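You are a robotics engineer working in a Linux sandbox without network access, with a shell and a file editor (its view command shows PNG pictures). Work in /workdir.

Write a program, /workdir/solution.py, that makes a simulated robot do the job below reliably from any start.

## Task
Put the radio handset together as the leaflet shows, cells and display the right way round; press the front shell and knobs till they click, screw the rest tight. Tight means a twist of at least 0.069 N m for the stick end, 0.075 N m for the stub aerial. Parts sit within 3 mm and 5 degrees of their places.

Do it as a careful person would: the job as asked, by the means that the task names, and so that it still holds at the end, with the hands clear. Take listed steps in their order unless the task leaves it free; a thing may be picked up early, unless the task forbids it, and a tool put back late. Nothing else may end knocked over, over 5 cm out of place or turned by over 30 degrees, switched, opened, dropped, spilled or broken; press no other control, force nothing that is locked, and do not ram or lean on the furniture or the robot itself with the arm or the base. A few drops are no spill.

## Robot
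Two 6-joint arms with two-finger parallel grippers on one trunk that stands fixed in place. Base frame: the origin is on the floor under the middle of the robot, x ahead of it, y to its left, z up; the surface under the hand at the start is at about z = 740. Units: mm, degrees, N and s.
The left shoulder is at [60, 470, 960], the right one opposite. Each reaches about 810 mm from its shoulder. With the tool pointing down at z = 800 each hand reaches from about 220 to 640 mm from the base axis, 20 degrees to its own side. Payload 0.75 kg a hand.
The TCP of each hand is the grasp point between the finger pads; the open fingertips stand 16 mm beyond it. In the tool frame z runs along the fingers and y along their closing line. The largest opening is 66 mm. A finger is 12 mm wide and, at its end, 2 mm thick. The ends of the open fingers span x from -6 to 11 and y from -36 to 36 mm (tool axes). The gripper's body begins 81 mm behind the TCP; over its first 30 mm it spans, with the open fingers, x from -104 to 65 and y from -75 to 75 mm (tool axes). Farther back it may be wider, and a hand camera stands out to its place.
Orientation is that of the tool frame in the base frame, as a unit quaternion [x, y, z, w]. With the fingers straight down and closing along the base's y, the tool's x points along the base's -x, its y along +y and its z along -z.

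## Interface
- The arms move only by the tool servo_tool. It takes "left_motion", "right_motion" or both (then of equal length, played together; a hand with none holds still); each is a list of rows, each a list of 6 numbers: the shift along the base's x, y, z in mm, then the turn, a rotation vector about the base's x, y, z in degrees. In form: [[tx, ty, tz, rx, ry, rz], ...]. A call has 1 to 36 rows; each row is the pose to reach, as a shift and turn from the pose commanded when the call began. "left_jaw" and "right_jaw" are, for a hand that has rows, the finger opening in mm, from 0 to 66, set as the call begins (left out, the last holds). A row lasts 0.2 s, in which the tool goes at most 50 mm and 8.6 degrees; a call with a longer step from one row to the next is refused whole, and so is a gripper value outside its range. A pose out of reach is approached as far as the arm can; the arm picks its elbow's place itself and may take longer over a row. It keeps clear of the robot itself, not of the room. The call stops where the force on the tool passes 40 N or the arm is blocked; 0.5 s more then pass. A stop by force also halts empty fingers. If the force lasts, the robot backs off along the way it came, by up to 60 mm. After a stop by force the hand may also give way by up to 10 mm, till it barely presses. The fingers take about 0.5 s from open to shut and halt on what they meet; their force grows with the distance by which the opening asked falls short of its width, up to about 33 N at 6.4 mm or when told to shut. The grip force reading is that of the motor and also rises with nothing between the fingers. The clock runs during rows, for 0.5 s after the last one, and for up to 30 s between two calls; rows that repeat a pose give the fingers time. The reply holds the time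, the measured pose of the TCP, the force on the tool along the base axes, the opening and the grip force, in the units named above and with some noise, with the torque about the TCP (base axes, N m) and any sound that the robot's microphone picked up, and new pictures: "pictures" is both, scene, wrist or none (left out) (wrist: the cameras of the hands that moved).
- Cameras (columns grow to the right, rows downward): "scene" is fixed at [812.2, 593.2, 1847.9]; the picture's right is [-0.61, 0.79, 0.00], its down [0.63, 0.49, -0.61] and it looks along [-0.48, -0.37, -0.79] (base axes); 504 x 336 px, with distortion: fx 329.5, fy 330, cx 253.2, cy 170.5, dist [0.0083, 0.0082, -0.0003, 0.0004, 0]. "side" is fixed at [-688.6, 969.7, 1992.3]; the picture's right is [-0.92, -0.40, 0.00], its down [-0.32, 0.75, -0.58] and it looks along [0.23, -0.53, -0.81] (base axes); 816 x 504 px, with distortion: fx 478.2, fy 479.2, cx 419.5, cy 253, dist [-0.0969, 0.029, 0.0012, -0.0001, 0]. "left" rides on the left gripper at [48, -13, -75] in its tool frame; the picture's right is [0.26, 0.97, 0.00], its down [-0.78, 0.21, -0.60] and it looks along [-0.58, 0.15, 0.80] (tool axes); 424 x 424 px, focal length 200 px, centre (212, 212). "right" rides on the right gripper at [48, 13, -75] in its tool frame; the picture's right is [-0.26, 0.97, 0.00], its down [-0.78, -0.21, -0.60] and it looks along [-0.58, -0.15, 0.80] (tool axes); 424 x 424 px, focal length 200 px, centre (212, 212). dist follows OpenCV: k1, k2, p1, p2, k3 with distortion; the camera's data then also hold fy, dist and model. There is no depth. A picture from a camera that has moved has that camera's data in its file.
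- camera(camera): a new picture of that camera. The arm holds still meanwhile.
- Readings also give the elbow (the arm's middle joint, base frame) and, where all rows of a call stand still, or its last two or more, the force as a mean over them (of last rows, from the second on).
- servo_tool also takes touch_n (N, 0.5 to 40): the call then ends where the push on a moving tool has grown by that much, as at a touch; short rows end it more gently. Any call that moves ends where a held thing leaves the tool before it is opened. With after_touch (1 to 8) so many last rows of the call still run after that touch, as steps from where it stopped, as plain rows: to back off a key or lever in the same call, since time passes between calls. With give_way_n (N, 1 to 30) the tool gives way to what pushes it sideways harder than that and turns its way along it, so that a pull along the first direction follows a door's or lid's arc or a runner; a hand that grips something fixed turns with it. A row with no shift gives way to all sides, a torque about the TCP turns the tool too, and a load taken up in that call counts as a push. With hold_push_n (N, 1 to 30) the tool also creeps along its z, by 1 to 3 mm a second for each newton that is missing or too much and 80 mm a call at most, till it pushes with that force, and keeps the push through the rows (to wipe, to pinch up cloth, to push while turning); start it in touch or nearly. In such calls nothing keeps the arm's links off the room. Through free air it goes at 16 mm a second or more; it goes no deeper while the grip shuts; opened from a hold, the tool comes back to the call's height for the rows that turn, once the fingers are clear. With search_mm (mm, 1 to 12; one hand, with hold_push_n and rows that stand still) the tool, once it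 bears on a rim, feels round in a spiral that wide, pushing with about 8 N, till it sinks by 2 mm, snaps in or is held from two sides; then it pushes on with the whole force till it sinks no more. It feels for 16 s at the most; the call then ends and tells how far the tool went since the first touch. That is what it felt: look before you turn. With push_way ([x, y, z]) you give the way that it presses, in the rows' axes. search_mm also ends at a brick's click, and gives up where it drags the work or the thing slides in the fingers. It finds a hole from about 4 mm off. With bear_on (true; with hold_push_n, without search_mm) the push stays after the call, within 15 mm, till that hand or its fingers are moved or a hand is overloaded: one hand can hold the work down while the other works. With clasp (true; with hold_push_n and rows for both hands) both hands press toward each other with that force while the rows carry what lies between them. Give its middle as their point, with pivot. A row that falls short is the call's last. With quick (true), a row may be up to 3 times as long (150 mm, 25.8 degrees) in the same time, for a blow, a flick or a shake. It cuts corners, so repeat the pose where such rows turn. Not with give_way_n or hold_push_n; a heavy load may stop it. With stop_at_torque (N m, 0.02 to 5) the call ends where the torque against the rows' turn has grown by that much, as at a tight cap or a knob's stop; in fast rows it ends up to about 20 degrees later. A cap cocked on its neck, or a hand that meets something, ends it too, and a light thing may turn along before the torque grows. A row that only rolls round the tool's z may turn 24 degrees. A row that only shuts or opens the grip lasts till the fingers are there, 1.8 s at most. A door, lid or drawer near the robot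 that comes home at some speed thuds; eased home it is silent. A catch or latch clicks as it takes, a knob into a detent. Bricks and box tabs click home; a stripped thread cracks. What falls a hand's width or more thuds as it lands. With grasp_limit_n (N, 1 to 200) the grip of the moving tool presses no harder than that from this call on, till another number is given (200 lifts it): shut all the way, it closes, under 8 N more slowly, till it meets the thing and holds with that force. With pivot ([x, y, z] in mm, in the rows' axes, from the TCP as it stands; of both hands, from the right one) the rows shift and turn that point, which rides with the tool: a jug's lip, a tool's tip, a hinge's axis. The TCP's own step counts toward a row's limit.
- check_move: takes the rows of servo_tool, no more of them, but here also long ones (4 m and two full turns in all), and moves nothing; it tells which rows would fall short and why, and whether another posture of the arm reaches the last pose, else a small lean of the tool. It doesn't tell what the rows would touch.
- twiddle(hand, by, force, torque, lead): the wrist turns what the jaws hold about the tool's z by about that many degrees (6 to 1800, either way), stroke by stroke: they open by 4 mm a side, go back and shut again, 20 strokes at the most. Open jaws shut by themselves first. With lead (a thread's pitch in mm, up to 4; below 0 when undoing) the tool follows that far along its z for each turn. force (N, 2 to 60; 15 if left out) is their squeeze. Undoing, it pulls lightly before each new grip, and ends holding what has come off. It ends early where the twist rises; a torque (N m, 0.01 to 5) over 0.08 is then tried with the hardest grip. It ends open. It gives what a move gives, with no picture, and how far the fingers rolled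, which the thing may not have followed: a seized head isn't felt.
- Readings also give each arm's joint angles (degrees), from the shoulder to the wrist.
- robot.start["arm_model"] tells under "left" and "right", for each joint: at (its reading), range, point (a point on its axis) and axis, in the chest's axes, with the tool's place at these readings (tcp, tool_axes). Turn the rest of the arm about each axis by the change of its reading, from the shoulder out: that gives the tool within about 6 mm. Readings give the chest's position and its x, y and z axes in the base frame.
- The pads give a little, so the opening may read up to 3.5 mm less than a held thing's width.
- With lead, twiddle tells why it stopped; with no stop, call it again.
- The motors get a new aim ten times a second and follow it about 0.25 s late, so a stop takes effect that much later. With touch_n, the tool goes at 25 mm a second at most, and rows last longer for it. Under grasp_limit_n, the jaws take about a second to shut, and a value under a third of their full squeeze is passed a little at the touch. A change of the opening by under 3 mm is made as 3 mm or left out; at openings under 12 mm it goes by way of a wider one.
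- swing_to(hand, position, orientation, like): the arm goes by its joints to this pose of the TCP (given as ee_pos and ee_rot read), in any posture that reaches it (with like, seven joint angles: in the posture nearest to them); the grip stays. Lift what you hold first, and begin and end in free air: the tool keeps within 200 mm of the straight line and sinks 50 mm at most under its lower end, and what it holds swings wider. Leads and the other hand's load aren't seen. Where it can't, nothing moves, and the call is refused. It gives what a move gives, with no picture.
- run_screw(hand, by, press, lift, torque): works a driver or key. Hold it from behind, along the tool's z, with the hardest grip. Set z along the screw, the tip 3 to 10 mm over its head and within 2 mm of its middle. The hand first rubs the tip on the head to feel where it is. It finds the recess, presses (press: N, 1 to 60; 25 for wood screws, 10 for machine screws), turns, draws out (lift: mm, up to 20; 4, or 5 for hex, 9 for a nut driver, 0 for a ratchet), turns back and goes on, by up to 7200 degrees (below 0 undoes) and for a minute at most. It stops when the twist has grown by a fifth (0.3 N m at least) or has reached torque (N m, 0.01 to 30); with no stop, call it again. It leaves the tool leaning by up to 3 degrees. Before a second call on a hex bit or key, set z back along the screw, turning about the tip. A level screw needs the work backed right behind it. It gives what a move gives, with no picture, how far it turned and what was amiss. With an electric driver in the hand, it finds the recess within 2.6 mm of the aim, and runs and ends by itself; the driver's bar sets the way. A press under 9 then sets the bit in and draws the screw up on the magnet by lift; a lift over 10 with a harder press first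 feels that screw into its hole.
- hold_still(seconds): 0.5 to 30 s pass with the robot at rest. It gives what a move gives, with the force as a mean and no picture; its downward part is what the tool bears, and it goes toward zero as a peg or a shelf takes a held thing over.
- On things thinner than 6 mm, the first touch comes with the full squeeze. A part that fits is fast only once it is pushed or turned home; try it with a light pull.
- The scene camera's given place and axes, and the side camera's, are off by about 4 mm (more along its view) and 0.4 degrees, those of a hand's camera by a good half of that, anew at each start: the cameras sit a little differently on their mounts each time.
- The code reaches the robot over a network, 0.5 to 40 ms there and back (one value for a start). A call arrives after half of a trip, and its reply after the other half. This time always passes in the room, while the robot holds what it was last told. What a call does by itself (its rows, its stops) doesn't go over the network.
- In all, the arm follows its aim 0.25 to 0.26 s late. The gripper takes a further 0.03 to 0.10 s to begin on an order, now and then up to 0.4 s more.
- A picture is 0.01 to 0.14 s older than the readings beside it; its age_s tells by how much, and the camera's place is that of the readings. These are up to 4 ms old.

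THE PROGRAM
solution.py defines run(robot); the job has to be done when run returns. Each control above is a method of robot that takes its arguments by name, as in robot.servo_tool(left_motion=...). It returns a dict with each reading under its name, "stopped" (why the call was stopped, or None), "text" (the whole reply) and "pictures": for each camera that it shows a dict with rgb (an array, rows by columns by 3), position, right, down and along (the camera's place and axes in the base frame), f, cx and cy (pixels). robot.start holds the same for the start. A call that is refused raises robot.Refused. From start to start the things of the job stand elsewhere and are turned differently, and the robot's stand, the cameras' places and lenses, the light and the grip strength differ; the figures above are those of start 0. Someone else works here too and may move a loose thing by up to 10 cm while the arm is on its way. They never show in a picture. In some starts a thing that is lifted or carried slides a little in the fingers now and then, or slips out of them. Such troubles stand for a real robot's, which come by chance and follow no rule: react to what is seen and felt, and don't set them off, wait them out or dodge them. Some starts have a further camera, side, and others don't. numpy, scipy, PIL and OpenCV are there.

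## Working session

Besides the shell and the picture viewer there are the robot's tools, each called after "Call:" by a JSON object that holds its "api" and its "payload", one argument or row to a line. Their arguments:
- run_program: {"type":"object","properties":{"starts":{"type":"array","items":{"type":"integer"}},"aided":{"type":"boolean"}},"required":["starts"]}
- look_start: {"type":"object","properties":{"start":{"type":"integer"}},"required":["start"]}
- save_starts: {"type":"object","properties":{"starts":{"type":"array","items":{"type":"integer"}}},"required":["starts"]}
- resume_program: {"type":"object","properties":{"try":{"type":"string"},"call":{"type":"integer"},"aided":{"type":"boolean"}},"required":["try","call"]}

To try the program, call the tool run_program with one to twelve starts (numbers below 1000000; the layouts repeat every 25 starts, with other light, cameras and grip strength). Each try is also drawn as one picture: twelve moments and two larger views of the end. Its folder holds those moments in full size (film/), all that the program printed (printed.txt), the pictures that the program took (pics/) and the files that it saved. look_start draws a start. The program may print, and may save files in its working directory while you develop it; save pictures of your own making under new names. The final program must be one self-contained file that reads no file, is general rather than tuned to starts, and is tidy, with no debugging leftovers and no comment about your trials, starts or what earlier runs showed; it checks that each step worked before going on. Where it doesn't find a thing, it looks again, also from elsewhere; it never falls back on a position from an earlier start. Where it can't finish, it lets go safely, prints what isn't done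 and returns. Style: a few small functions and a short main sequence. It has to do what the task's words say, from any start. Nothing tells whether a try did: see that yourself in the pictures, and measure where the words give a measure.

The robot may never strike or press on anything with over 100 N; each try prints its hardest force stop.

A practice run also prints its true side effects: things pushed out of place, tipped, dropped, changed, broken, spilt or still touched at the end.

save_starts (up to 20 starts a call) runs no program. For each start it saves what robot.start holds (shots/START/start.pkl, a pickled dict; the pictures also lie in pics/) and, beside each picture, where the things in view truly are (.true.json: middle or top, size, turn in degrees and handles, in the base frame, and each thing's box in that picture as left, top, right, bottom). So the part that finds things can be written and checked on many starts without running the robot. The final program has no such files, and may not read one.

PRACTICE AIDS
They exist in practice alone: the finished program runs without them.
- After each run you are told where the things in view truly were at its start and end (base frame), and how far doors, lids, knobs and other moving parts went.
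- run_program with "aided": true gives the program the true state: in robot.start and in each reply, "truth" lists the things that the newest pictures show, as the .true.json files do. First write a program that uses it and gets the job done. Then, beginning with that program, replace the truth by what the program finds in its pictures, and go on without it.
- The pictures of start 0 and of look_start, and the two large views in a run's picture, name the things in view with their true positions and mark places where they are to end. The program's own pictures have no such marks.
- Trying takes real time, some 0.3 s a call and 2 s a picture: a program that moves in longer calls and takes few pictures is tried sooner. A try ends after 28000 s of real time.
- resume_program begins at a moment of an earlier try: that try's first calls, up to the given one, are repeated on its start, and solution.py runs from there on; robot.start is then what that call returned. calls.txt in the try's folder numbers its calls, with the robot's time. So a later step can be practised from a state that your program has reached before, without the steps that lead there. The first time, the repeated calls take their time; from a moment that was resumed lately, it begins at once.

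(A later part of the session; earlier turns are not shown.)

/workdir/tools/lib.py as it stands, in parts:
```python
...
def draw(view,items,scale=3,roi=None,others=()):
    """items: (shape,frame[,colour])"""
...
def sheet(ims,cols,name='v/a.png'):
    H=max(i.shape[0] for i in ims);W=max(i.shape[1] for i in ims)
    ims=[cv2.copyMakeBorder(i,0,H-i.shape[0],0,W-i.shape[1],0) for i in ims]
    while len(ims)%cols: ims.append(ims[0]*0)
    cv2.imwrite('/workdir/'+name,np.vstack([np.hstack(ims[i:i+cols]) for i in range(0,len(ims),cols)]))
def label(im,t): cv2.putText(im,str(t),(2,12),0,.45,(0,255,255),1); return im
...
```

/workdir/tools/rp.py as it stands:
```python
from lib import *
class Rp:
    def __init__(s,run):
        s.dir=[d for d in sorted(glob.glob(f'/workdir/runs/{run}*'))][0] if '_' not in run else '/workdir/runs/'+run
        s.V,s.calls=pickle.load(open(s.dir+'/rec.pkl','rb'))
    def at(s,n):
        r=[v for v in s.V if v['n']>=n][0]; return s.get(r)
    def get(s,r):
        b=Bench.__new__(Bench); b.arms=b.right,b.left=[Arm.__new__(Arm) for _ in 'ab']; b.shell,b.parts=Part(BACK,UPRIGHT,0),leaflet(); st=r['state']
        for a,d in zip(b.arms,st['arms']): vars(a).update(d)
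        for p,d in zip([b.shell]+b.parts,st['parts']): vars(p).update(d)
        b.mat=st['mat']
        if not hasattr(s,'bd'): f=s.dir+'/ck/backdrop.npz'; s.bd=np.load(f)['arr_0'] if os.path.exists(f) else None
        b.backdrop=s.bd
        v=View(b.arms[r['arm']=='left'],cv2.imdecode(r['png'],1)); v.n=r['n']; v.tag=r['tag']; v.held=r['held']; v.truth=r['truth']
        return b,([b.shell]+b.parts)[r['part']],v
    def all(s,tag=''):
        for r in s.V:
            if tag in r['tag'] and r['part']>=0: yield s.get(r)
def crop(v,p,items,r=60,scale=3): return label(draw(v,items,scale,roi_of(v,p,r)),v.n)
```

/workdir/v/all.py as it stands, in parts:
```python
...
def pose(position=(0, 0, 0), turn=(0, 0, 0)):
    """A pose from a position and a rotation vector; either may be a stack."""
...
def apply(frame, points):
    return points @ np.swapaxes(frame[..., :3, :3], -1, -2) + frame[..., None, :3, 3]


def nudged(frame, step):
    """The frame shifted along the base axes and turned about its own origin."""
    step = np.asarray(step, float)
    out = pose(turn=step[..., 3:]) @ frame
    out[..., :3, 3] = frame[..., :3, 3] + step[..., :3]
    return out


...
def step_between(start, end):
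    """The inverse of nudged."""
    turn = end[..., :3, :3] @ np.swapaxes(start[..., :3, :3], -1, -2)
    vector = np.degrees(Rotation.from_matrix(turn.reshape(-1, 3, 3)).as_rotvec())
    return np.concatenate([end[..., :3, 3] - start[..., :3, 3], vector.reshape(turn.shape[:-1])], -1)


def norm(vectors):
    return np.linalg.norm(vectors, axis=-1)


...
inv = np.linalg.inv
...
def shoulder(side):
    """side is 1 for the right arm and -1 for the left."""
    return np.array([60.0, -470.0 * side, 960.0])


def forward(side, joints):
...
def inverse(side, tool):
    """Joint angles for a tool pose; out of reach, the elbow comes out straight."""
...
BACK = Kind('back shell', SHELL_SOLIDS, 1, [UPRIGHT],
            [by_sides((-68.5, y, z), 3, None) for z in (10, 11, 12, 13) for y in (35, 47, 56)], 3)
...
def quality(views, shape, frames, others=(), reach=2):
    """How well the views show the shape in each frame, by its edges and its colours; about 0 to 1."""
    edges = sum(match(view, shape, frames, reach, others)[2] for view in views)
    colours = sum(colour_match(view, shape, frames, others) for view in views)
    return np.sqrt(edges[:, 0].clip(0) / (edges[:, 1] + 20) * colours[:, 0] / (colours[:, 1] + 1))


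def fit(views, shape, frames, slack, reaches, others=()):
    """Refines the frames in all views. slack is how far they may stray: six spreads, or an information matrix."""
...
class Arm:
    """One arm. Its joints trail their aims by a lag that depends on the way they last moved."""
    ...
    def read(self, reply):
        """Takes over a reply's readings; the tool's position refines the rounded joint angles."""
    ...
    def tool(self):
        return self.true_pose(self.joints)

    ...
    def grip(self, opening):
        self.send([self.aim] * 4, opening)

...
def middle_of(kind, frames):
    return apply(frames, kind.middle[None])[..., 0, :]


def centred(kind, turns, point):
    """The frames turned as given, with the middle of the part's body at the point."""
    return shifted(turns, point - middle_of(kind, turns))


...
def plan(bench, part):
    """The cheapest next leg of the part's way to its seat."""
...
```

View /workdir/v/a.png

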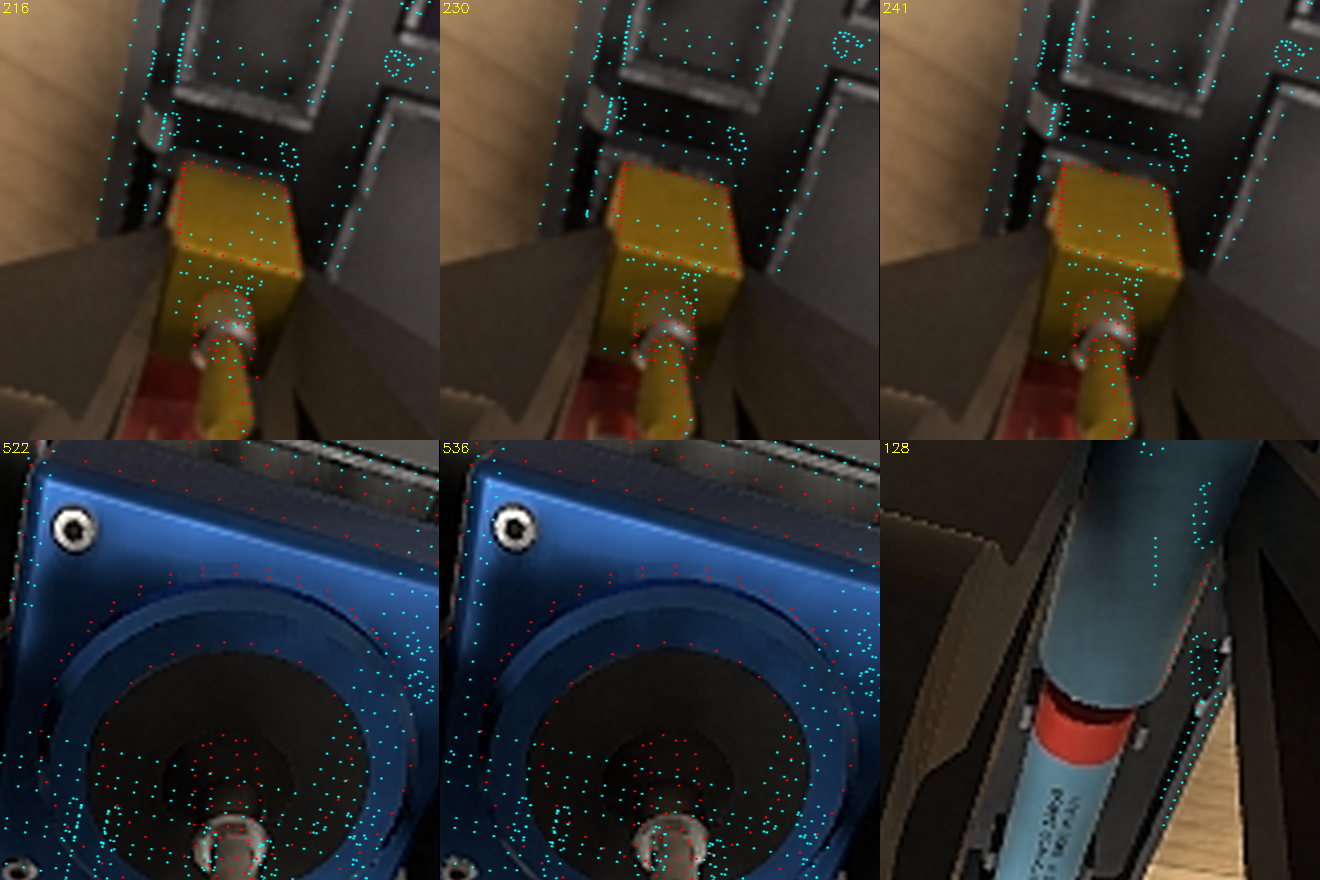

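```bash
cd /workdir/tools && cat > t1.py <<'E'
from rp import *
R=Rp('021_start19')
for c in R.calls[50:]:
    m=c[3].get('left_motion'); print(c[0],len(m),np.round(m[-1],1),c[4]['left_joint angles'],c[4]['left_ee_pos'],c[4]['left_gripper_force'])
b,p,v=R.at(50); L=plan(b,p); print(apply(L.grip,np.array([[3.3,0,15.8],[-2.5,0,15.8],[9.5,0,15.8]])),L.grip[:3,:3]); print(b.left.errors)
fs=sorted(glob.glob(R.dir+'/film/*')); print(fs[-4:])
sheet([draw(v,[(BACK.shape,p.frame)],1.6),cv2.imread(fs[-1])],2)
E
python t1.py
```

```text
51 4 [0. 0. 0. 0. 0. 0.] [42.5, 66.0, 0.0, 39.7, 42.3, 50.2, -69.3] [490.8, -65.6, 803.2] 0.1
52 3 [  1.4   6.2 -16.2   0.8   0.6   0.3] [42.4, 66.9, 0.0, 39.8, 42.9, 49.5, -70.3] [491.7, -63.9, 792.7] 0.2
53 3 [ 1.9 -8.7 40.7 -2.4 -2.3 -0.3] [42.6, 66.1, 0.0, 40.4, 43.0, 49.3, -70.2] [490.4, -65.9, 799.2] 0.1
54 3 [ -1.4   5.5 -31.2   1.6   2.1  -0.1] [42.6, 66.8, 0.0, 39.4, 43.0, 49.9, -69.8] [490.4, -66.6, 797.2] 0.2
55 3 [ 5.4 -2.6 30.5 -1.7 -2.1  0.4] [42.4, 66.4, 0.0, 39.5, 43.3, 49.8, -70.1] [492.4, -66.4, 801.0] 0.0
56 3 [-3.8 -2.1 -2.1  0.2  0.  -0.4] [42.4, 66.2, 0.0, 40.3, 43.6, 49.3, -70.6] [491.5, -65.5, 799.3] 0.0
57 3 [ -3.9   4.1 -29.9   2.1   2.   -0. ] [42.5, 66.2, 0.0, 40.3, 42.9, 49.5, -70.2] [490.8, -64.7, 798.0] 0.1
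58 7 [  4.7   0.7 -19.   -0.7  -0.4   0.4] [42.3, 68.8, 0.0, 39.3, 44.3, 48.5, -72.2] [491.7, -64.1, 776.5] 0.1
59 3 [ 0.2 -5.4 28.1 -1.3 -1.   0.2] [42.3, 68.6, 0.0, 39.9, 44.6, 48.2, -71.8] [491.5, -63.9, 776.7] 0.1
60 3 [ -5.3   3.9 -29.4   1.9   1.4  -0.7] [42.4, 68.6, 0.0, 39.6, 44.2, 48.5, -71.6] [490.7, -64.1, 776.5] 0.1
61 4 [0. 0. 0. 0. 0. 0.] [42.4, 68.7, 0.0, 39.4, 44.1, 48.7, -71.7] [490.6, -64.1, 776.5] 33.0
62 6 [ 2.1 -2.1 47.8 -1.2 -1.3 -0.1] [42.5, 68.3, 0.0, 39.8, 42.8, 49.2, -70.4] [489.1, -62.1, 776.8] 33.0
63 21 [ 17.  139.5  83.3  19.8  10.8  46.7] [42.3, 66.6, 0.0, 41.7, 41.2, 52.0, -68.1] [480.7, -53.2, 778.8] 33.3
[[-68.5   45.59  10.59]
 [-68.5   41.48  14.69]
 [-68.5   49.97   6.2 ]] [[ 0.    1.   -0.  ]
 [ 0.71 -0.   -0.71]
 [-0.71  0.   -0.71]]
[-0.22  0.48 -0.3   0.57 -0.43  0.14  0.12  0.16 -3.4  -0.01  0.05 -0.    0.18 -0.02  0.13 -0.16 -0.27  0.  ]
['/workdir/runs/021_start19/film/08_88s.png', '/workdir/runs/021_start19/film/09_93s.png', '/workdir/runs/021_start19/film/10_99s.png', '/workdir/runs/021_start19/film/11_103s.png']
```

View /workdir/v/a.png

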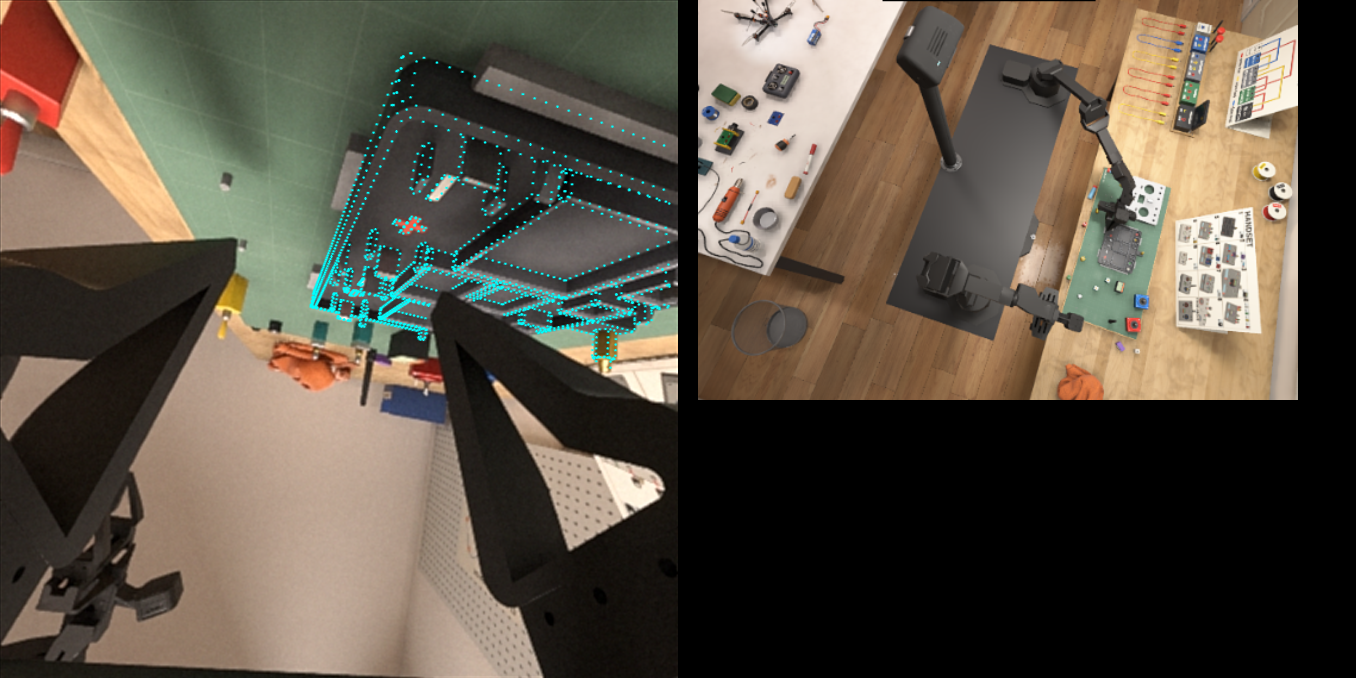

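```bash
cd /workdir/tools && cat > lagdata.py <<'E'
from rp import *
def exact(side,r,h):
    a=Arm.__new__(Arm); a.name=h; a.side=side; a.read(r); return a.joints
def data(run):
    R=Rp(run); P={}; J={}; out=[]
    for n,name,tag,k,r in R.calls:
        if name=='swing_to':
            h=k['hand']; T=pose(k['position']); T[:3,:3]=Rotation.from_quat(k['orientation']).as_matrix(); P[h]=T; J[h]=exact(1 if h=='right' else -1,r,h)
        elif name=='servo_tool':
            h='left' if 'left_motion' in k else 'right'; s=1 if h=='right' else -1; q=exact(s,r,h)
            if h not in P: continue
            rows=np.array(k[h+'_motion']); Ts=nudged(P[h],rows); A=inverse(s,np.concatenate([P[h][None],Ts]))
            if not r['stopped'] and abs(rows).max()>0: out.append(dict(run=run,n=n,h=h,s=s,tag=tag,A=A,q0=J[h],q=q,w=r[h+'_gripper_force'],F=r[h+'_contact_force']))
            P[h]=forward(s,q) if r['stopped'] else Ts[-1]; J[h]=q
    return out
if __name__=='__main__':
  for run in ('021_start0','021_start23','021_start5'):
    D=data(run)
    for h in ('left','right'):
        E=[d for d in D if d['h']==h and d['w']<20 and 'seat' not in d['tag']]; print(run,h,len(E))
        for j in range(6):
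            s=f' j{j}'
            for sg in (1,-1):
                X=[d for d in E if sg*(d['A'][-1,j]-d['A'][-3,j])>0.02 and sg*(d['q'][j]-d['q0'][j])>0.15]
                y=np.array([d['q'][j]-d['A'][-1,j] for d in X]); r=np.array([norm((forward(d['s'],d['q'])[:3,3]-shoulder(d['s']))[:2]) for d in X])/100-4.5
                c=np.polyfit(r,y,1); s+=f'  n{len(X)} mean {c[1]:+.2f} slope {c[0]:+.2f} sd {np.std(y-np.polyval(c,r)):.2f}'
            print(s)
E
python lagdata.py
```

```text
021_start0 left 99
 j0  n13 mean -0.23 slope +0.03 sd 0.08  n7 mean +0.06 slope +0.03 sd 0.06
 j1  n54 mean +0.27 slope +0.15 sd 0.18  n24 mean +2.43 slope +0.23 sd 0.22
 j2  n38 mean +0.01 slope -0.07 sd 0.27  n20 mean +0.59 slope -0.01 sd 0.39
 j3  n19 mean +0.15 slope -0.09 sd 0.34  n19 mean +0.07 slope -0.10 sd 0.26
 j4  n22 mean -0.33 slope +0.10 sd 0.23  n48 mean +0.18 slope +0.14 sd 0.29
 j5  n28 mean -0.28 slope +0.06 sd 0.28  n20 mean +0.05 slope -0.06 sd 0.32
021_start0 right 46
 j0  n3 mean +0.03 slope -0.08 sd 0.08  n2 mean -0.22 slope +0.21 sd 0.00
 j1  n17 mean +0.27 slope +0.14 sd 0.15  n13 mean +2.44 slope +0.34 sd 0.27
 j2  n11 mean -0.20 slope +0.04 sd 0.39  n15 mean +0.70 slope -0.12 sd 0.36
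 j3  n10 mean -0.08 slope -0.09 sd 0.23  n5 mean +0.19 slope +0.16 sd 0.19
 j4  n16 mean -0.41 slope +0.21 sd 0.26  n16 mean +0.22 slope +0.07 sd 0.25
 j5  n7 mean -0.18 slope -0.20 sd 0.20  n9 mean +0.14 slope +0.05 sd 0.21
021_start23 left 70
 j0  n10 mean -0.20 slope +0.08 sd 0.08  n4 mean +0.03 slope +0.16 sd 0.04
 j1  n46 mean +0.26 slope +0.19 sd 0.14  n12 mean +2.61 slope +0.53 sd 0.07
 j2  n26 mean -0.19 slope +0.08 sd 0.21  n18 mean +0.57 slope +0.05 sd 0.14
 j3  n11 mean -0.08 slope -0.11 sd 0.12  n15 mean +0.19 slope -0.22 sd 0.28
 j4  n11 mean -0.07 slope -0.23 sd 0.19  n37 mean +0.22 slope -0.03 sd 0.22
 j5  n20 mean -0.32 slope +0.24 sd 0.30  n15 mean +0.04 slope +0.11 sd 0.21
021_start23 right 106
 j0  n5 mean -0.06 slope -0.05 sd 0.03  n11 mean +0.12 slope -0.00 sd 0.10
 j1  n41 mean +0.21 slope +0.11 sd 0.20  n23 mean +2.70 slope +0.32 sd 0.27
 j2  n29 mean +0.05 slope +0.15 sd 0.29  n30 mean +0.49 slope -0.11 sd 0.40
 j3  n19 mean -0.14 slope -0.07 sd 0.17  n18 mean +0.21 slope -0.10 sd 0.18
 j4  n34 mean -0.16 slope +0.07 sd 0.39  n37 mean +0.23 slope +0.03 sd 0.31
 j5  n22 mean -0.26 slope +0.01 sd 0.25  n20 mean +0.18 slope +0.00 sd 0.15
021_start5 left 40
 j0  n3 mean -0.20 slope -0.02 sd 0.08  n5 mean +0.24 slope -0.10 sd 0.03
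 j1  n19 mean +0.15 slope +0.12 sd 0.11  n9 mean +2.57 slope +0.45 sd 0.08
 j2  n19 mean -0.08 slope +0.14 sd 0.19  n10 mean +0.60 slope -0.21 sd 0.42
 j3  n7 mean +0.05 slope -0.21 sd 0.17  n9 mean +0.05 slope +0.10 sd 0.10
 j4  n8 mean +0.04 slope +0.01 sd 0.23  n23 mean +0.19 slope -0.09 sd 0.22
 j5  n10 mean -0.10 slope -0.11 sd 0.20  n8 mean -0.04 slope +0.19 sd 0.25
021_start5 right 21
 j0  n3 mean -0.18 slope +0.02 sd 0.02  n2 mean -0.04 slope +0.22 sd 0.00
 j1  n7 mean +0.41 slope +0.03 sd 0.09  n5 mean +2.37 slope +0.40 sd 0.10
 j2  n5 mean -0.41 slope +0.60 sd 0.06  n5 mean +0.87 slope -0.10 sd 0.29
 j3  n2 mean +0.19 slope -0.18 sd 0.00  n4 mean +0.52 slope -0.43 sd 0.07
 j4  n6 mean -0.32 slope +0.04 sd 0.31  n7 mean +0.50 slope -0.41 sd 0.15
 j5  n6 mean -0.41 slope +0.13 sd 0.19  n2 mean -0.34 slope +0.33 sd 0.00
```

```bash
cd /workdir/tools && cat > t1.py <<'E'
from lagdata import *
D=data('021_start0')
for d in [d for d in D if d['h']=='left' and d['n']>330][:34]:
    A=d['A']; print(d['n'],d['tag'].split('/')[-1][:6],len(A),'last',A[-2]-A[-3],'dq',d['q']-d['q0'],'e',d['q']-A[-1])
E
python t1.py; sed -n 1,21p sweep.py
```

```text
331 pick 7 last [-0.03  0.58  0.1  -0.02 -0.66 -0.  ] dq [-0.17  2.11  0.81  0.01 -3.   -0.2 ] e [-0.04  0.32 -0.06  0.28  0.11 -0.55]
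333 pick 7 last [ 0.   -0.58 -0.13  0.    0.72  0.  ] dq [ 0.05 -2.34 -0.64 -0.08  3.19  0.1 ] e [-0.03  2.49  0.42  0.29  0.13 -0.45]
334 travel 29 last [ 0.01  2.1   0.43  0.05 -2.53 -0.05] dq [ -59.61   -8.69   18.13    0.99   -9.79 -188.2 ] e [ 0.16  0.22 -0.23 -0.23  0.3   0.29]
336 insert 6 last [-0.02  0.52  0.03 -0.03 -0.54  0.14] dq [-0.03  1.37  0.08 -0.21 -1.6   0.4 ] e [ 0.04  0.22 -0.27  0.11  0.28 -0.38]
337 insert 4 last [-0.05  0.18  0.05  0.13 -0.    0.  ] dq [-0.02  0.2   0.09 -0.01 -0.1   0.4 ] e [ 0.05  0.32 -0.2  -0.09  0.18  0.02]
338 insert 7 last [-0.01  0.26  0.01  0.04 -0.26 -0.1 ] dq [ 0.04  0.92  0.19 -0.19 -1.21  0.  ] e [ 0.1   0.22 -0.09 -0.36  0.12  0.49]
339 seat 6 last [-0.    0.39  0.02  0.   -0.41  0.  ] dq [-0.01  0.78  0.02 -0.   -0.88  0.  ] e [ 0.09 -0.06 -0.29 -0.36  0.63  0.49]
341 let_go 6 last [-0.   -0.74 -0.07  0.    0.82 -0.  ] dq [-0.01 -2.4   0.    0.2   2.   -0.5 ] e [ 0.08  1.94  0.7  -0.27 -0.47  0.19]
342 let_go 5 last [ 0.   -1.4  -0.28  0.    1.69  0.  ] dq [-0.01 -3.11 -0.05 -0.    2.77  0.  ] e [ 0.07  1.84  0.97 -0.27 -0.62  0.19]
361 travel 23 last [-0.    0.9   0.67  0.   -1.57 -0.01] dq [ 61.18  32.3  -61.47  -0.51  31.03 134.8 ] e [ 0.16  0.25  0.18 -0.03  0.31 -0.24]
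364 pick 4 last [-0.04  0.03  1.14  0.   -2.31 -0.89] dq [-0.    0.16  1.22 -0.1  -2.07 -0.9 ] e [ 0.07  0.45 -0.15 -0.13  0.52  0.07]
365 pick 4 last [-0.04 -0.14 -0.07 -0.   -0.25 -0.  ] dq [ 0.01 -0.28 -0.82  0.   -0.33 -0.1 ] e [ 0.1   2.83  0.   -0.13  0.31 -0.03]
366 pick 4 last [-0.04  0.14  0.74 -0.    0.08  0.  ] dq [-0.07  0.12  1.13  0.01  0.11 -0.1 ] e [ 0.05  0.36  0.2  -0.12 -0.3  -0.13]
367 pick 4 last [ 0.02  0.   -0.38 -0.    0.    0.21] dq [ 0.12  0.2  -0.12  0.01  0.29  0.4 ] e [-0.18  0.56  0.64 -0.11 -0.02 -0.18]
368 pick 4 last [-0.09 -0.18 -0.27  0.   -0.32 -0.19] dq [-0.04 -0.17 -0.1  -0.01 -0.32 -0.1 ] e [ 0.11  2.91  0.67 -0.13  0.36  0.17]
369 pick 7 last [-0.01  0.45  0.08 -0.   -0.57  0.  ] dq [-0.1   2.27 -0.09  0.1  -1.58 -0.2 ] e [ 0.04  0.91 -0.53 -0.03  1.13 -0.03]
370 pick 4 last [ 0.05 -0.54  0.54 -0.06 -0.78  0.  ] dq [ 0.05 -0.26  0.17 -0.09 -0.85 -0.2 ] e [-0.23  3.18 -0.62  0.15  0.67 -0.23]
371 pick 4 last [ 0.   -0.27  0.36  0.    0.07  0.32] dq [ 0.06 -0.36  0.73 -0.11  0.37  0.1 ] e [-0.17  2.96 -0.07  0.04 -0.03 -0.49]
372 pick 4 last [-0.06  0.09 -0.37  0.13 -0.29  0.22] dq [-0.01  0.29 -0.93  0.1  -0.22  0.4 ] e [ 0.11  0.84  0.04 -0.06  0.78 -0.2 ]
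373 pick 4 last [-0.05 -0.2   0.56  0.   -0.07 -0.18] dq [ 0.01 -0.05  0.33 -0.1  -0.29  0.  ] e [ 0.14  3.15 -0.48 -0.16  0.52  0.31]
374 pick 4 last [-0.06 -0.15  0.22  0.14  0.22 -0.18] dq [-0.01 -0.52  0.91 -0.    0.02 -0.3 ] e [ 0.16  2.71  0.32 -0.18 -0.37  0.1 ]
375 pick 4 last [-0.04  0.37 -0.69  0.14  0.2   0.  ] dq [-0.04  0.21 -0.49  0.12  0.5  -0.2 ] e [ 0.14  0.59  0.51 -0.13  0.02 -0.1 ]
377 pick 7 last [-0.   -0.42 -0.19  0.    0.61 -0.  ] dq [-0.01 -1.5  -0.6  -0.    2.5   0.  ] e [ 0.1   3.12  0.44 -0.04  0.01 -0.1 ]
378 travel 27 last [ 0.01  1.72  0.35  0.01 -2.07 -0.01] dq [ -48.89  -26.38   51.93    0.4   -27.08 -121.8 ] e [ 0.04  0.55 -0.33 -0.21  0.33  0.07]
380 insert 7 last [-0.07  0.37  0.1   0.03 -0.27  0.04] dq [-0.28  1.12  0.4   0.11 -1.7   0.3 ] e [ 0.15  0.33 -0.06 -0.13  0.02 -0.16]
381 insert 4 last [-0.    0.34  0.03  0.    0.61 -0.  ] dq [-0.12  0.08  0.07  0.2   0.29  0.1 ] e [ 0.03  0.24 -0.    0.06 -0.38 -0.06]
382 insert 4 last [ 0.1   0.26 -0.04 -0.18  0.32 -0.24] dq [ 0.21  0.29 -0.08 -0.3   0.52 -0.6 ] e [-0.13  0.4   0.39  0.05 -0.02 -0.21]
383 insert 4 last [-0.1  -0.03  0.04  0.11 -0.19  0.36] dq [-0.17  0.   -0.01  0.11 -0.11  0.3 ] e [ 0.08  2.2  -0.07 -0.13  0.42 -0.29]
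384 insert 7 last [ 0.02  0.23  0.03 -0.   -0.28  0.  ] dq [ 0.01  0.92  0.18  0.1  -1.22 -0.1 ] e [-0.23  0.38 -0.01 -0.03  0.29 -0.39]
385 seat 5 last [ 0.    0.37  0.02 -0.   -0.4   0.  ] dq [ 0.01  0.32  0.04  0.07 -0.48  0.  ] e [-0.22 -0.05 -0.06  0.04  0.68 -0.39]
387 let_go 6 last [-0.   -0.68 -0.07 -0.    0.75  0.  ] dq [-0.   -2.04 -0.08  0.1   2.22  0.  ] e [-0.08  2.22  0.49 -0.04 -0.13 -0.19]
388 let_go 5 last [-0.   -1.29 -0.26 -0.    1.56  0.  ] dq [-0.01 -2.5  -0.19 -0.    2.8   0.1 ] e [-0.09  2.31  0.68 -0.04 -0.41 -0.09]
389 travel 21 last [0. 0. 0. 0. 0. 0.] dq [ 37.05  37.41 -67.93  -7.61  -5.53 116.5 ] e [-0.29  0.57  1.02  0.07  0.15 -0.26]
391 travel 8 last [0. 0. 0. 0. 0. 0.] dq [ -3.32  -0.77  -0.39  17.61   1.1  -25.4 ] e [ 0.21  3.12  0.68 -0.48 -0.17  0.61]
import sys; sys.path.insert(0,'/workdir/tools')
from ba import *
def load(run,h):
    V,P,R=pickle.load(open(run+'/ba.pkl','rb')); ims=[r['pictures'][h]['rgb'] for r in V]
    med=np.max([cv2.GaussianBlur(i.max(2),(0,0),1.5) for i in ims],0); mask=cv2.erode((med>95).astype('u1'),np.ones((7,7)))
    return ims,mask,P,R
def stack(D,W,ang=60):
    ims,mask,P,R=D; S=[]
    for im,p,Rc in zip(ims,P,R):
        d=(W-p)@Rc; u=(F*d[...,0]/d[...,2]+CX).astype('f4'); v=(F*d[...,1]/d[...,2]+CX).astype('f4'); u[d[...,2]<20]=-50
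        m=cv2.remap(mask,u,v,0)>0; r=W-p; m&=-r[...,2]/np.linalg.norm(r,axis=2)>np.cos(np.radians(ang))
        o=cv2.remap(im,u,v,cv2.INTER_CUBIC).astype('f4'); o[~m]=np.nan; S.append(o)
    return np.array(S)
if __name__=='__main__':
    import warnings; warnings.simplefilter('ignore')
    D=load('runs/006_start2','left'); s=0.22; out=[]
    for z in map(float,sys.argv[1:]):
        X,Y=np.meshgrid(np.arange(565,375,-s),np.arange(185,-20,-s),indexing='ij')
        S=stack(D,np.dstack([X,Y,X*0+z]),30); o=np.nanmean(np.sqrt(S/255),0); o=np.nan_to_num(np.clip((o-.25)/.65,0,1))*255
        out.append(o.astype('u1')[...,::-1])
    cv2.imwrite('v/a.png',np.hstack(out))
```

```bash
cd /workdir/tools && grep -A16 "part 12" ../runs/021_start23/log.txt | tail -17 | cut -c1-150; cat > t1.py <<'E'
from rp import *
def inhand(p,v,held,sp):
    R=v.tool[:3,:3]; B=np.kron(np.eye(2),R); prior=B@np.diag(np.power(sp,-2.))@B.T
    f,sc,info=fit([v],p.kind.shape,(v.tool@held)[None],prior,(8,6,4,3,2,2)); 
    return inv(v.tool)@f[0],quality([v],p.kind.shape,f)[0],np.sqrt(np.diag(B.T@inv(info[0]+prior)@B))
if __name__=='__main__':
  for run in ('021_start0','021_start23','021_start5'):
    R=Rp(run); last=None
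    for b,p,v in R.all('insert'):
        if last is not None and np.allclose(last,v.held): continue
        last=v.held; s=f'{v.n} {p.kind.name[:8]:8} q0 {quality([v],p.kind.shape,(v.tool@v.held)[None])[0]:.2f}'
        for sp in ((1.5,.5,1,.7,2,.7),(5,.3,5,.3,8,.3)):
            h,q,sd=inhand(p,v,v.held,sp); s+=f' | {step_between(centred(p.kind,v.held,middle_of(p.kind,v.held)),h).round(1)} q {q:.2f}'
        print(s,sd[[0,2,4]].round(1))
E
python t1.py
```

```text
[496] == part 12 blue gimbal real 726s cpu 45s
[496]  plan left cost 3.2 final True w 50.0 open 60.0 tilt 0/0 from [430.  123.4 754.1] tilt 0 to [364.  487.6 744.3] tilt 0
[500]   track [430.6 123.8 754.7] tilt 0 moved [ 0.6  0.3  0.6  0.2 -0.4 -0.2] q 0.93 truth err [-2.5  1.7  0.4] tilt 0
[502]     move ['pick'] [ 0.3 -0.9  0.4 -0.3 -0.2  0.2] F [-2.5, 3.5, 1.1] w 59.9
[503]     move ['pick'] [-1.6  0.4 -1.2 -0.1 -0.  -0.4] F [0.3, -0.7, 1.0] w 59.9
[504]     move ['pick'] [-0.   0.5 -1.7  0.2  0.  -0.3] F [-4.9, 3.7, -0.5] w 59.9
[506]     move ['pick'] [ 0.2 -0.3 -0.3 -0.1 -0.   0.1] F [0.8, 0.4, -4.0] w 48.8
[508]   in hand moved [0. 0. 0. 0. 0. 0.]
[508]   handset moved [ 1.4 -0.1  0.2 -0.1 -0.   0. ]
[509]     move ['insert'] [-0.2  1.  -0.  -0.2  0.1  0.4] F [-1.2, -1.2, 1.0] w 48.8
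[510]     move ['insert'] [-0.3  0.9  0.1  0.2  0.2  0.1] F [1.7, 1.1, -2.8] w 48.8
[511]     move ['insert'] [-0.3 -0.3 -0.   0.2  0.1  0. ] F [0.4, 0.1, -2.4] w 48.8
[512]     move ['insert'] [ 2.  -1.2  4.7 -0.1 -0.5 -0.1] F [-3.4, 2.4, 20.5] w 48.8
[513]     move ['insert'] [ 1.6 -0.7 -0.3 -0.1 -0.4 -0.5] F [-0.4, -0.4, -3.9] w 48.8
[514]   in hand moved [0. 0. 0. 0. 0. 0.]
[514]   handset moved [ 0.1 -0.3  0.1 -0.1  0.1 -0.2]
[515]     move ['insert'] [ 1.   0.4  0.7  0.2 -0.2 -0.3] F [0.6, -0.1, 1.2] w 48.8
93 radio mo q0 0.76 | [ 1.2  0.  -0.5  0.1  2.  -0. ] q 0.95 | [ 1.4  0.  -0.5  0.1  3.3 -0.1] q 0.96 [0.2 0.4 0.5]
110 cell     q0 0.41 | [ 0.8 -0.2 -0.5 -0.  -0.6  0.4] q 0.47 | [ 0.7 -0.2 -0.3 -0.  -0.6  0.2] q 0.46 [0.3 1.1 1. ]
128 cell     q0 0.42 | [ 0.4  0.2 -1.4  0.1  1.1  0.5] q 0.44 | [ 2.2 -0.2 -2.9 -0.   0.6  0.2] q 0.48 [0.3 1.1 1.1]
153 display  q0 0.00 | [-0.2  0.  -0.7 -0.1  0.1 -0.2] q 0.32 | [ 0.  -0.  -1.4  0.   0.  -0.1] q 0.32 [0.3 0.6 0.5]
169 red togg q0 0.71 | [ 0.7 -0.   0.2 -0.   0.7 -0. ] q 0.72 | [ 0.8  0.   0.2 -0.1  0.9  0. ] q 0.73 [0.4 1.1 0.7]
207 yellow t q0 0.68 | [ 0.6 -0.  -0.8  0.1 -0.4 -0. ] q 0.71 | [ 1.1 -0.2 -2.7 -0.  -1.4 -0. ] q 0.69 [0.4 1.  0.7]
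244 green to q0 0.81 | [-0.1  0.1  0.  -0.   0.6 -0.1] q 0.83 | [-0.   0.1 -0.1  0.   0.6 -0. ] q 0.82 [0.5 1.1 0.7]
279 white to q0 0.19 | [-0.1 -0.4 -0.  -0.   0.6 -0.1] q 0.20 | [-0.3 -0.2  0.8 -0.   1.1 -0. ] q 0.21 [0.7 1.6 0.9]
318 potentio q0 0.69 | [ 0.4 -0.3 -0.4  0.6  0.3 -0.1] q 0.74 | [ 1.2 -0.4 -2.9  0.  -0.6 -0. ] q 0.80 [0.4 0.9 0.6]
335 potentio q0 0.75 | [ 0.  -0.  -0.2  0.2 -0.1  0. ] q 0.75 | [ 0.2 -0.1 -1.  -0.  -0.6  0. ] q 0.78 [0.4 1.1 0.7]
379 red gimb q0 0.91 | [-0.2  0.3 -0.3 -0.2 -0.4 -0.2] q 0.93 | [-0.2  0.2 -0.4 -0.  -0.4 -0.1] q 0.93 [0.1 0.2 0.2]
425 blue gim q0 0.73 | [ 0.7  0.6  0.2 -0.1  0.9 -0.1] q 0.86 | [ 0.8  0.5  0.2 -0.   1.  -0.1] q 0.86 [0.2 0.2 0.3]
90 radio mo q0 0.49 | [ 0.1  0.1  2.2  0.3 -1.8  0.2] q 0.93 | [-0.1  0.3  3.2  0.1  0.4  0.1] q 0.94 [0.2 0.4 0.6]
109 cell     q0 0.34 | [ 0.4  0.3 -0.4 -0.  -3.7  1.2] q 0.40 | [ 0.5 -0.  -1.1 -0.  -6.   0.2] q 0.45 [0.1 1.  0.7]
128 cell     q0 0.00 | [-0.6  0.1 -0.5  0.   0.3  0.1] q 0.37 | [-0.5  0.1 -1.5  0.  -0.2  0.1] q 0.39 [0.2 1.2 0.8]
166 display  q0 0.25 | [0.6 0.2 0.3 0.1 0.7 0.2] q 0.44 | [0.7 0.1 0.1 0.  0.8 0. ] q 0.43 [0.3 0.5 0.5]
225 red togg q0 0.54 | [-0.7  0.1 -0.7  0.5  0.8 -0.3] q 0.88 | [-0.2  0.  -2.5  0.1  0.2 -0.1] q 0.89 [0.4 1.2 0.7]
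265 yellow t q0 0.79 | [ 0.5 -0.3 -0.7  0.3 -0.8  0.1] q 0.85 | [ 0.9 -0.4 -2.1  0.  -1.3 -0. ] q 0.87 [0.4 1.  0.6]
305 green to q0 0.80 | [ 0.6 -0.2 -0.3  0.4  0.2 -0.3] q 0.88 | [ 0.8 -0.2 -1.3  0.1 -0.1 -0.1] q 0.80 [0.4 1.3 0.7]
343 white to q0 0.44 | [-0.6  0.  -0.1 -0.   0.1 -0.1] q 0.55 | [-0.6  0.  -0.1 -0.   0.1 -0. ] q 0.55 [0.5 1.5 0.8]
380 potentio q0 0.46 | [ 0.5 -0.1  1.1 -0.5 -1.   0. ] q 0.98 | [-0.   0.   3.  -0.1 -0.5 -0. ] q 0.95 [0.4 1.1 0.6]
421 potentio q0 0.93 | [ 0.2 -0.  -0.5  0.1 -0.6  0.2] q 1.01 | [ 0.5 -0.1 -1.5 -0.  -0.9  0. ] q 1.02 [0.4 1.  0.6]
473 red gimb q0 0.62 | [-1.7  0.   0.2 -0.3 -4.5  0.1] q 0.92 | [-1.8  0.   0.1 -0.2 -4.7  0. ] q 0.93 [0.1 0.2 0.2]
508 blue gim q0 0.52 | [-0.9  0.1 -0.6  0.1 -0.  -0.2] q 0.95 | [-0.9  0.1 -0.6  0.  -0.1 -0.1] q 0.94 [0.1 0.2 0.2]
91 radio mo q0 0.85 | [ 0.5 -0.1  0.1 -0.1  2.1  0. ] q 0.94 | [ 0.6 -0.1  0.1 -0.   2.8 -0. ] q 0.94 [0.2 0.4 0.5]
108 cell     q0 0.39 | [-0.2 -0.   0.2 -0.  -2.4 -0. ] q 0.51 | [-0.3 -0.   0.1  0.  -2.7  0.1] q 0.50 [0.2 0.7 0.6]
130 cell     q0 0.30 | [-0.5 -0.3  0.3 -0.  -2.  -0. ] q 0.41 | [-0.5 -0.2  0.6 -0.  -2.  -0.1] q 0.41 [0.2 0.9 0.7]
152 display  q0 0.03 | [ 1.7  0.  -2.4 -0.1  3.5  0.3] q 0.68 | [ 2.1  0.  -3.2 -0.   3.7  0.1] q 0.70 [0.2 0.4 0.4]
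195 red togg q0 0.45 | [ 0.7 -0.6  1.4 -0.5  1.9 -0. ] q 0.80 | [-0.2 -0.2  4.8 -0.   3.5 -0. ] q 0.87 [0.5 1.4 0.8]
212 yellow t q0 0.85 | [ 0.1  0.1 -0.4 -0.1 -0.7 -0.3] q 0.87 | [ 0.4 -0.1 -1.4 -0.1 -1.  -0.1] q 0.86 [0.4 1.1 0.6]
```

```bash
cd /workdir/tools && cat > t2.py <<'E'
from t1 import *
ims=[]
for run,ns in (('021_start0',(110,153,279,93)),('021_start23',(109,128,166,473)),('021_start5',(152,108,195,212))):
  R=Rp(run)
  for n in ns:
    b,p,v=R.at(n); h,q,_=inhand(p,v,v.held,(1.5,.5,1,.7,2,.7)); v.rgb=np.uint8(255*(v.rgb/255)**.7)
    ims.append(label(draw(v,[(p.kind.shape,v.tool@h,(0,0,255))],1.7,(110,60,320,300)),n))
sheet(ims,4)
E
python t2.py
```

```text
(no output)
```

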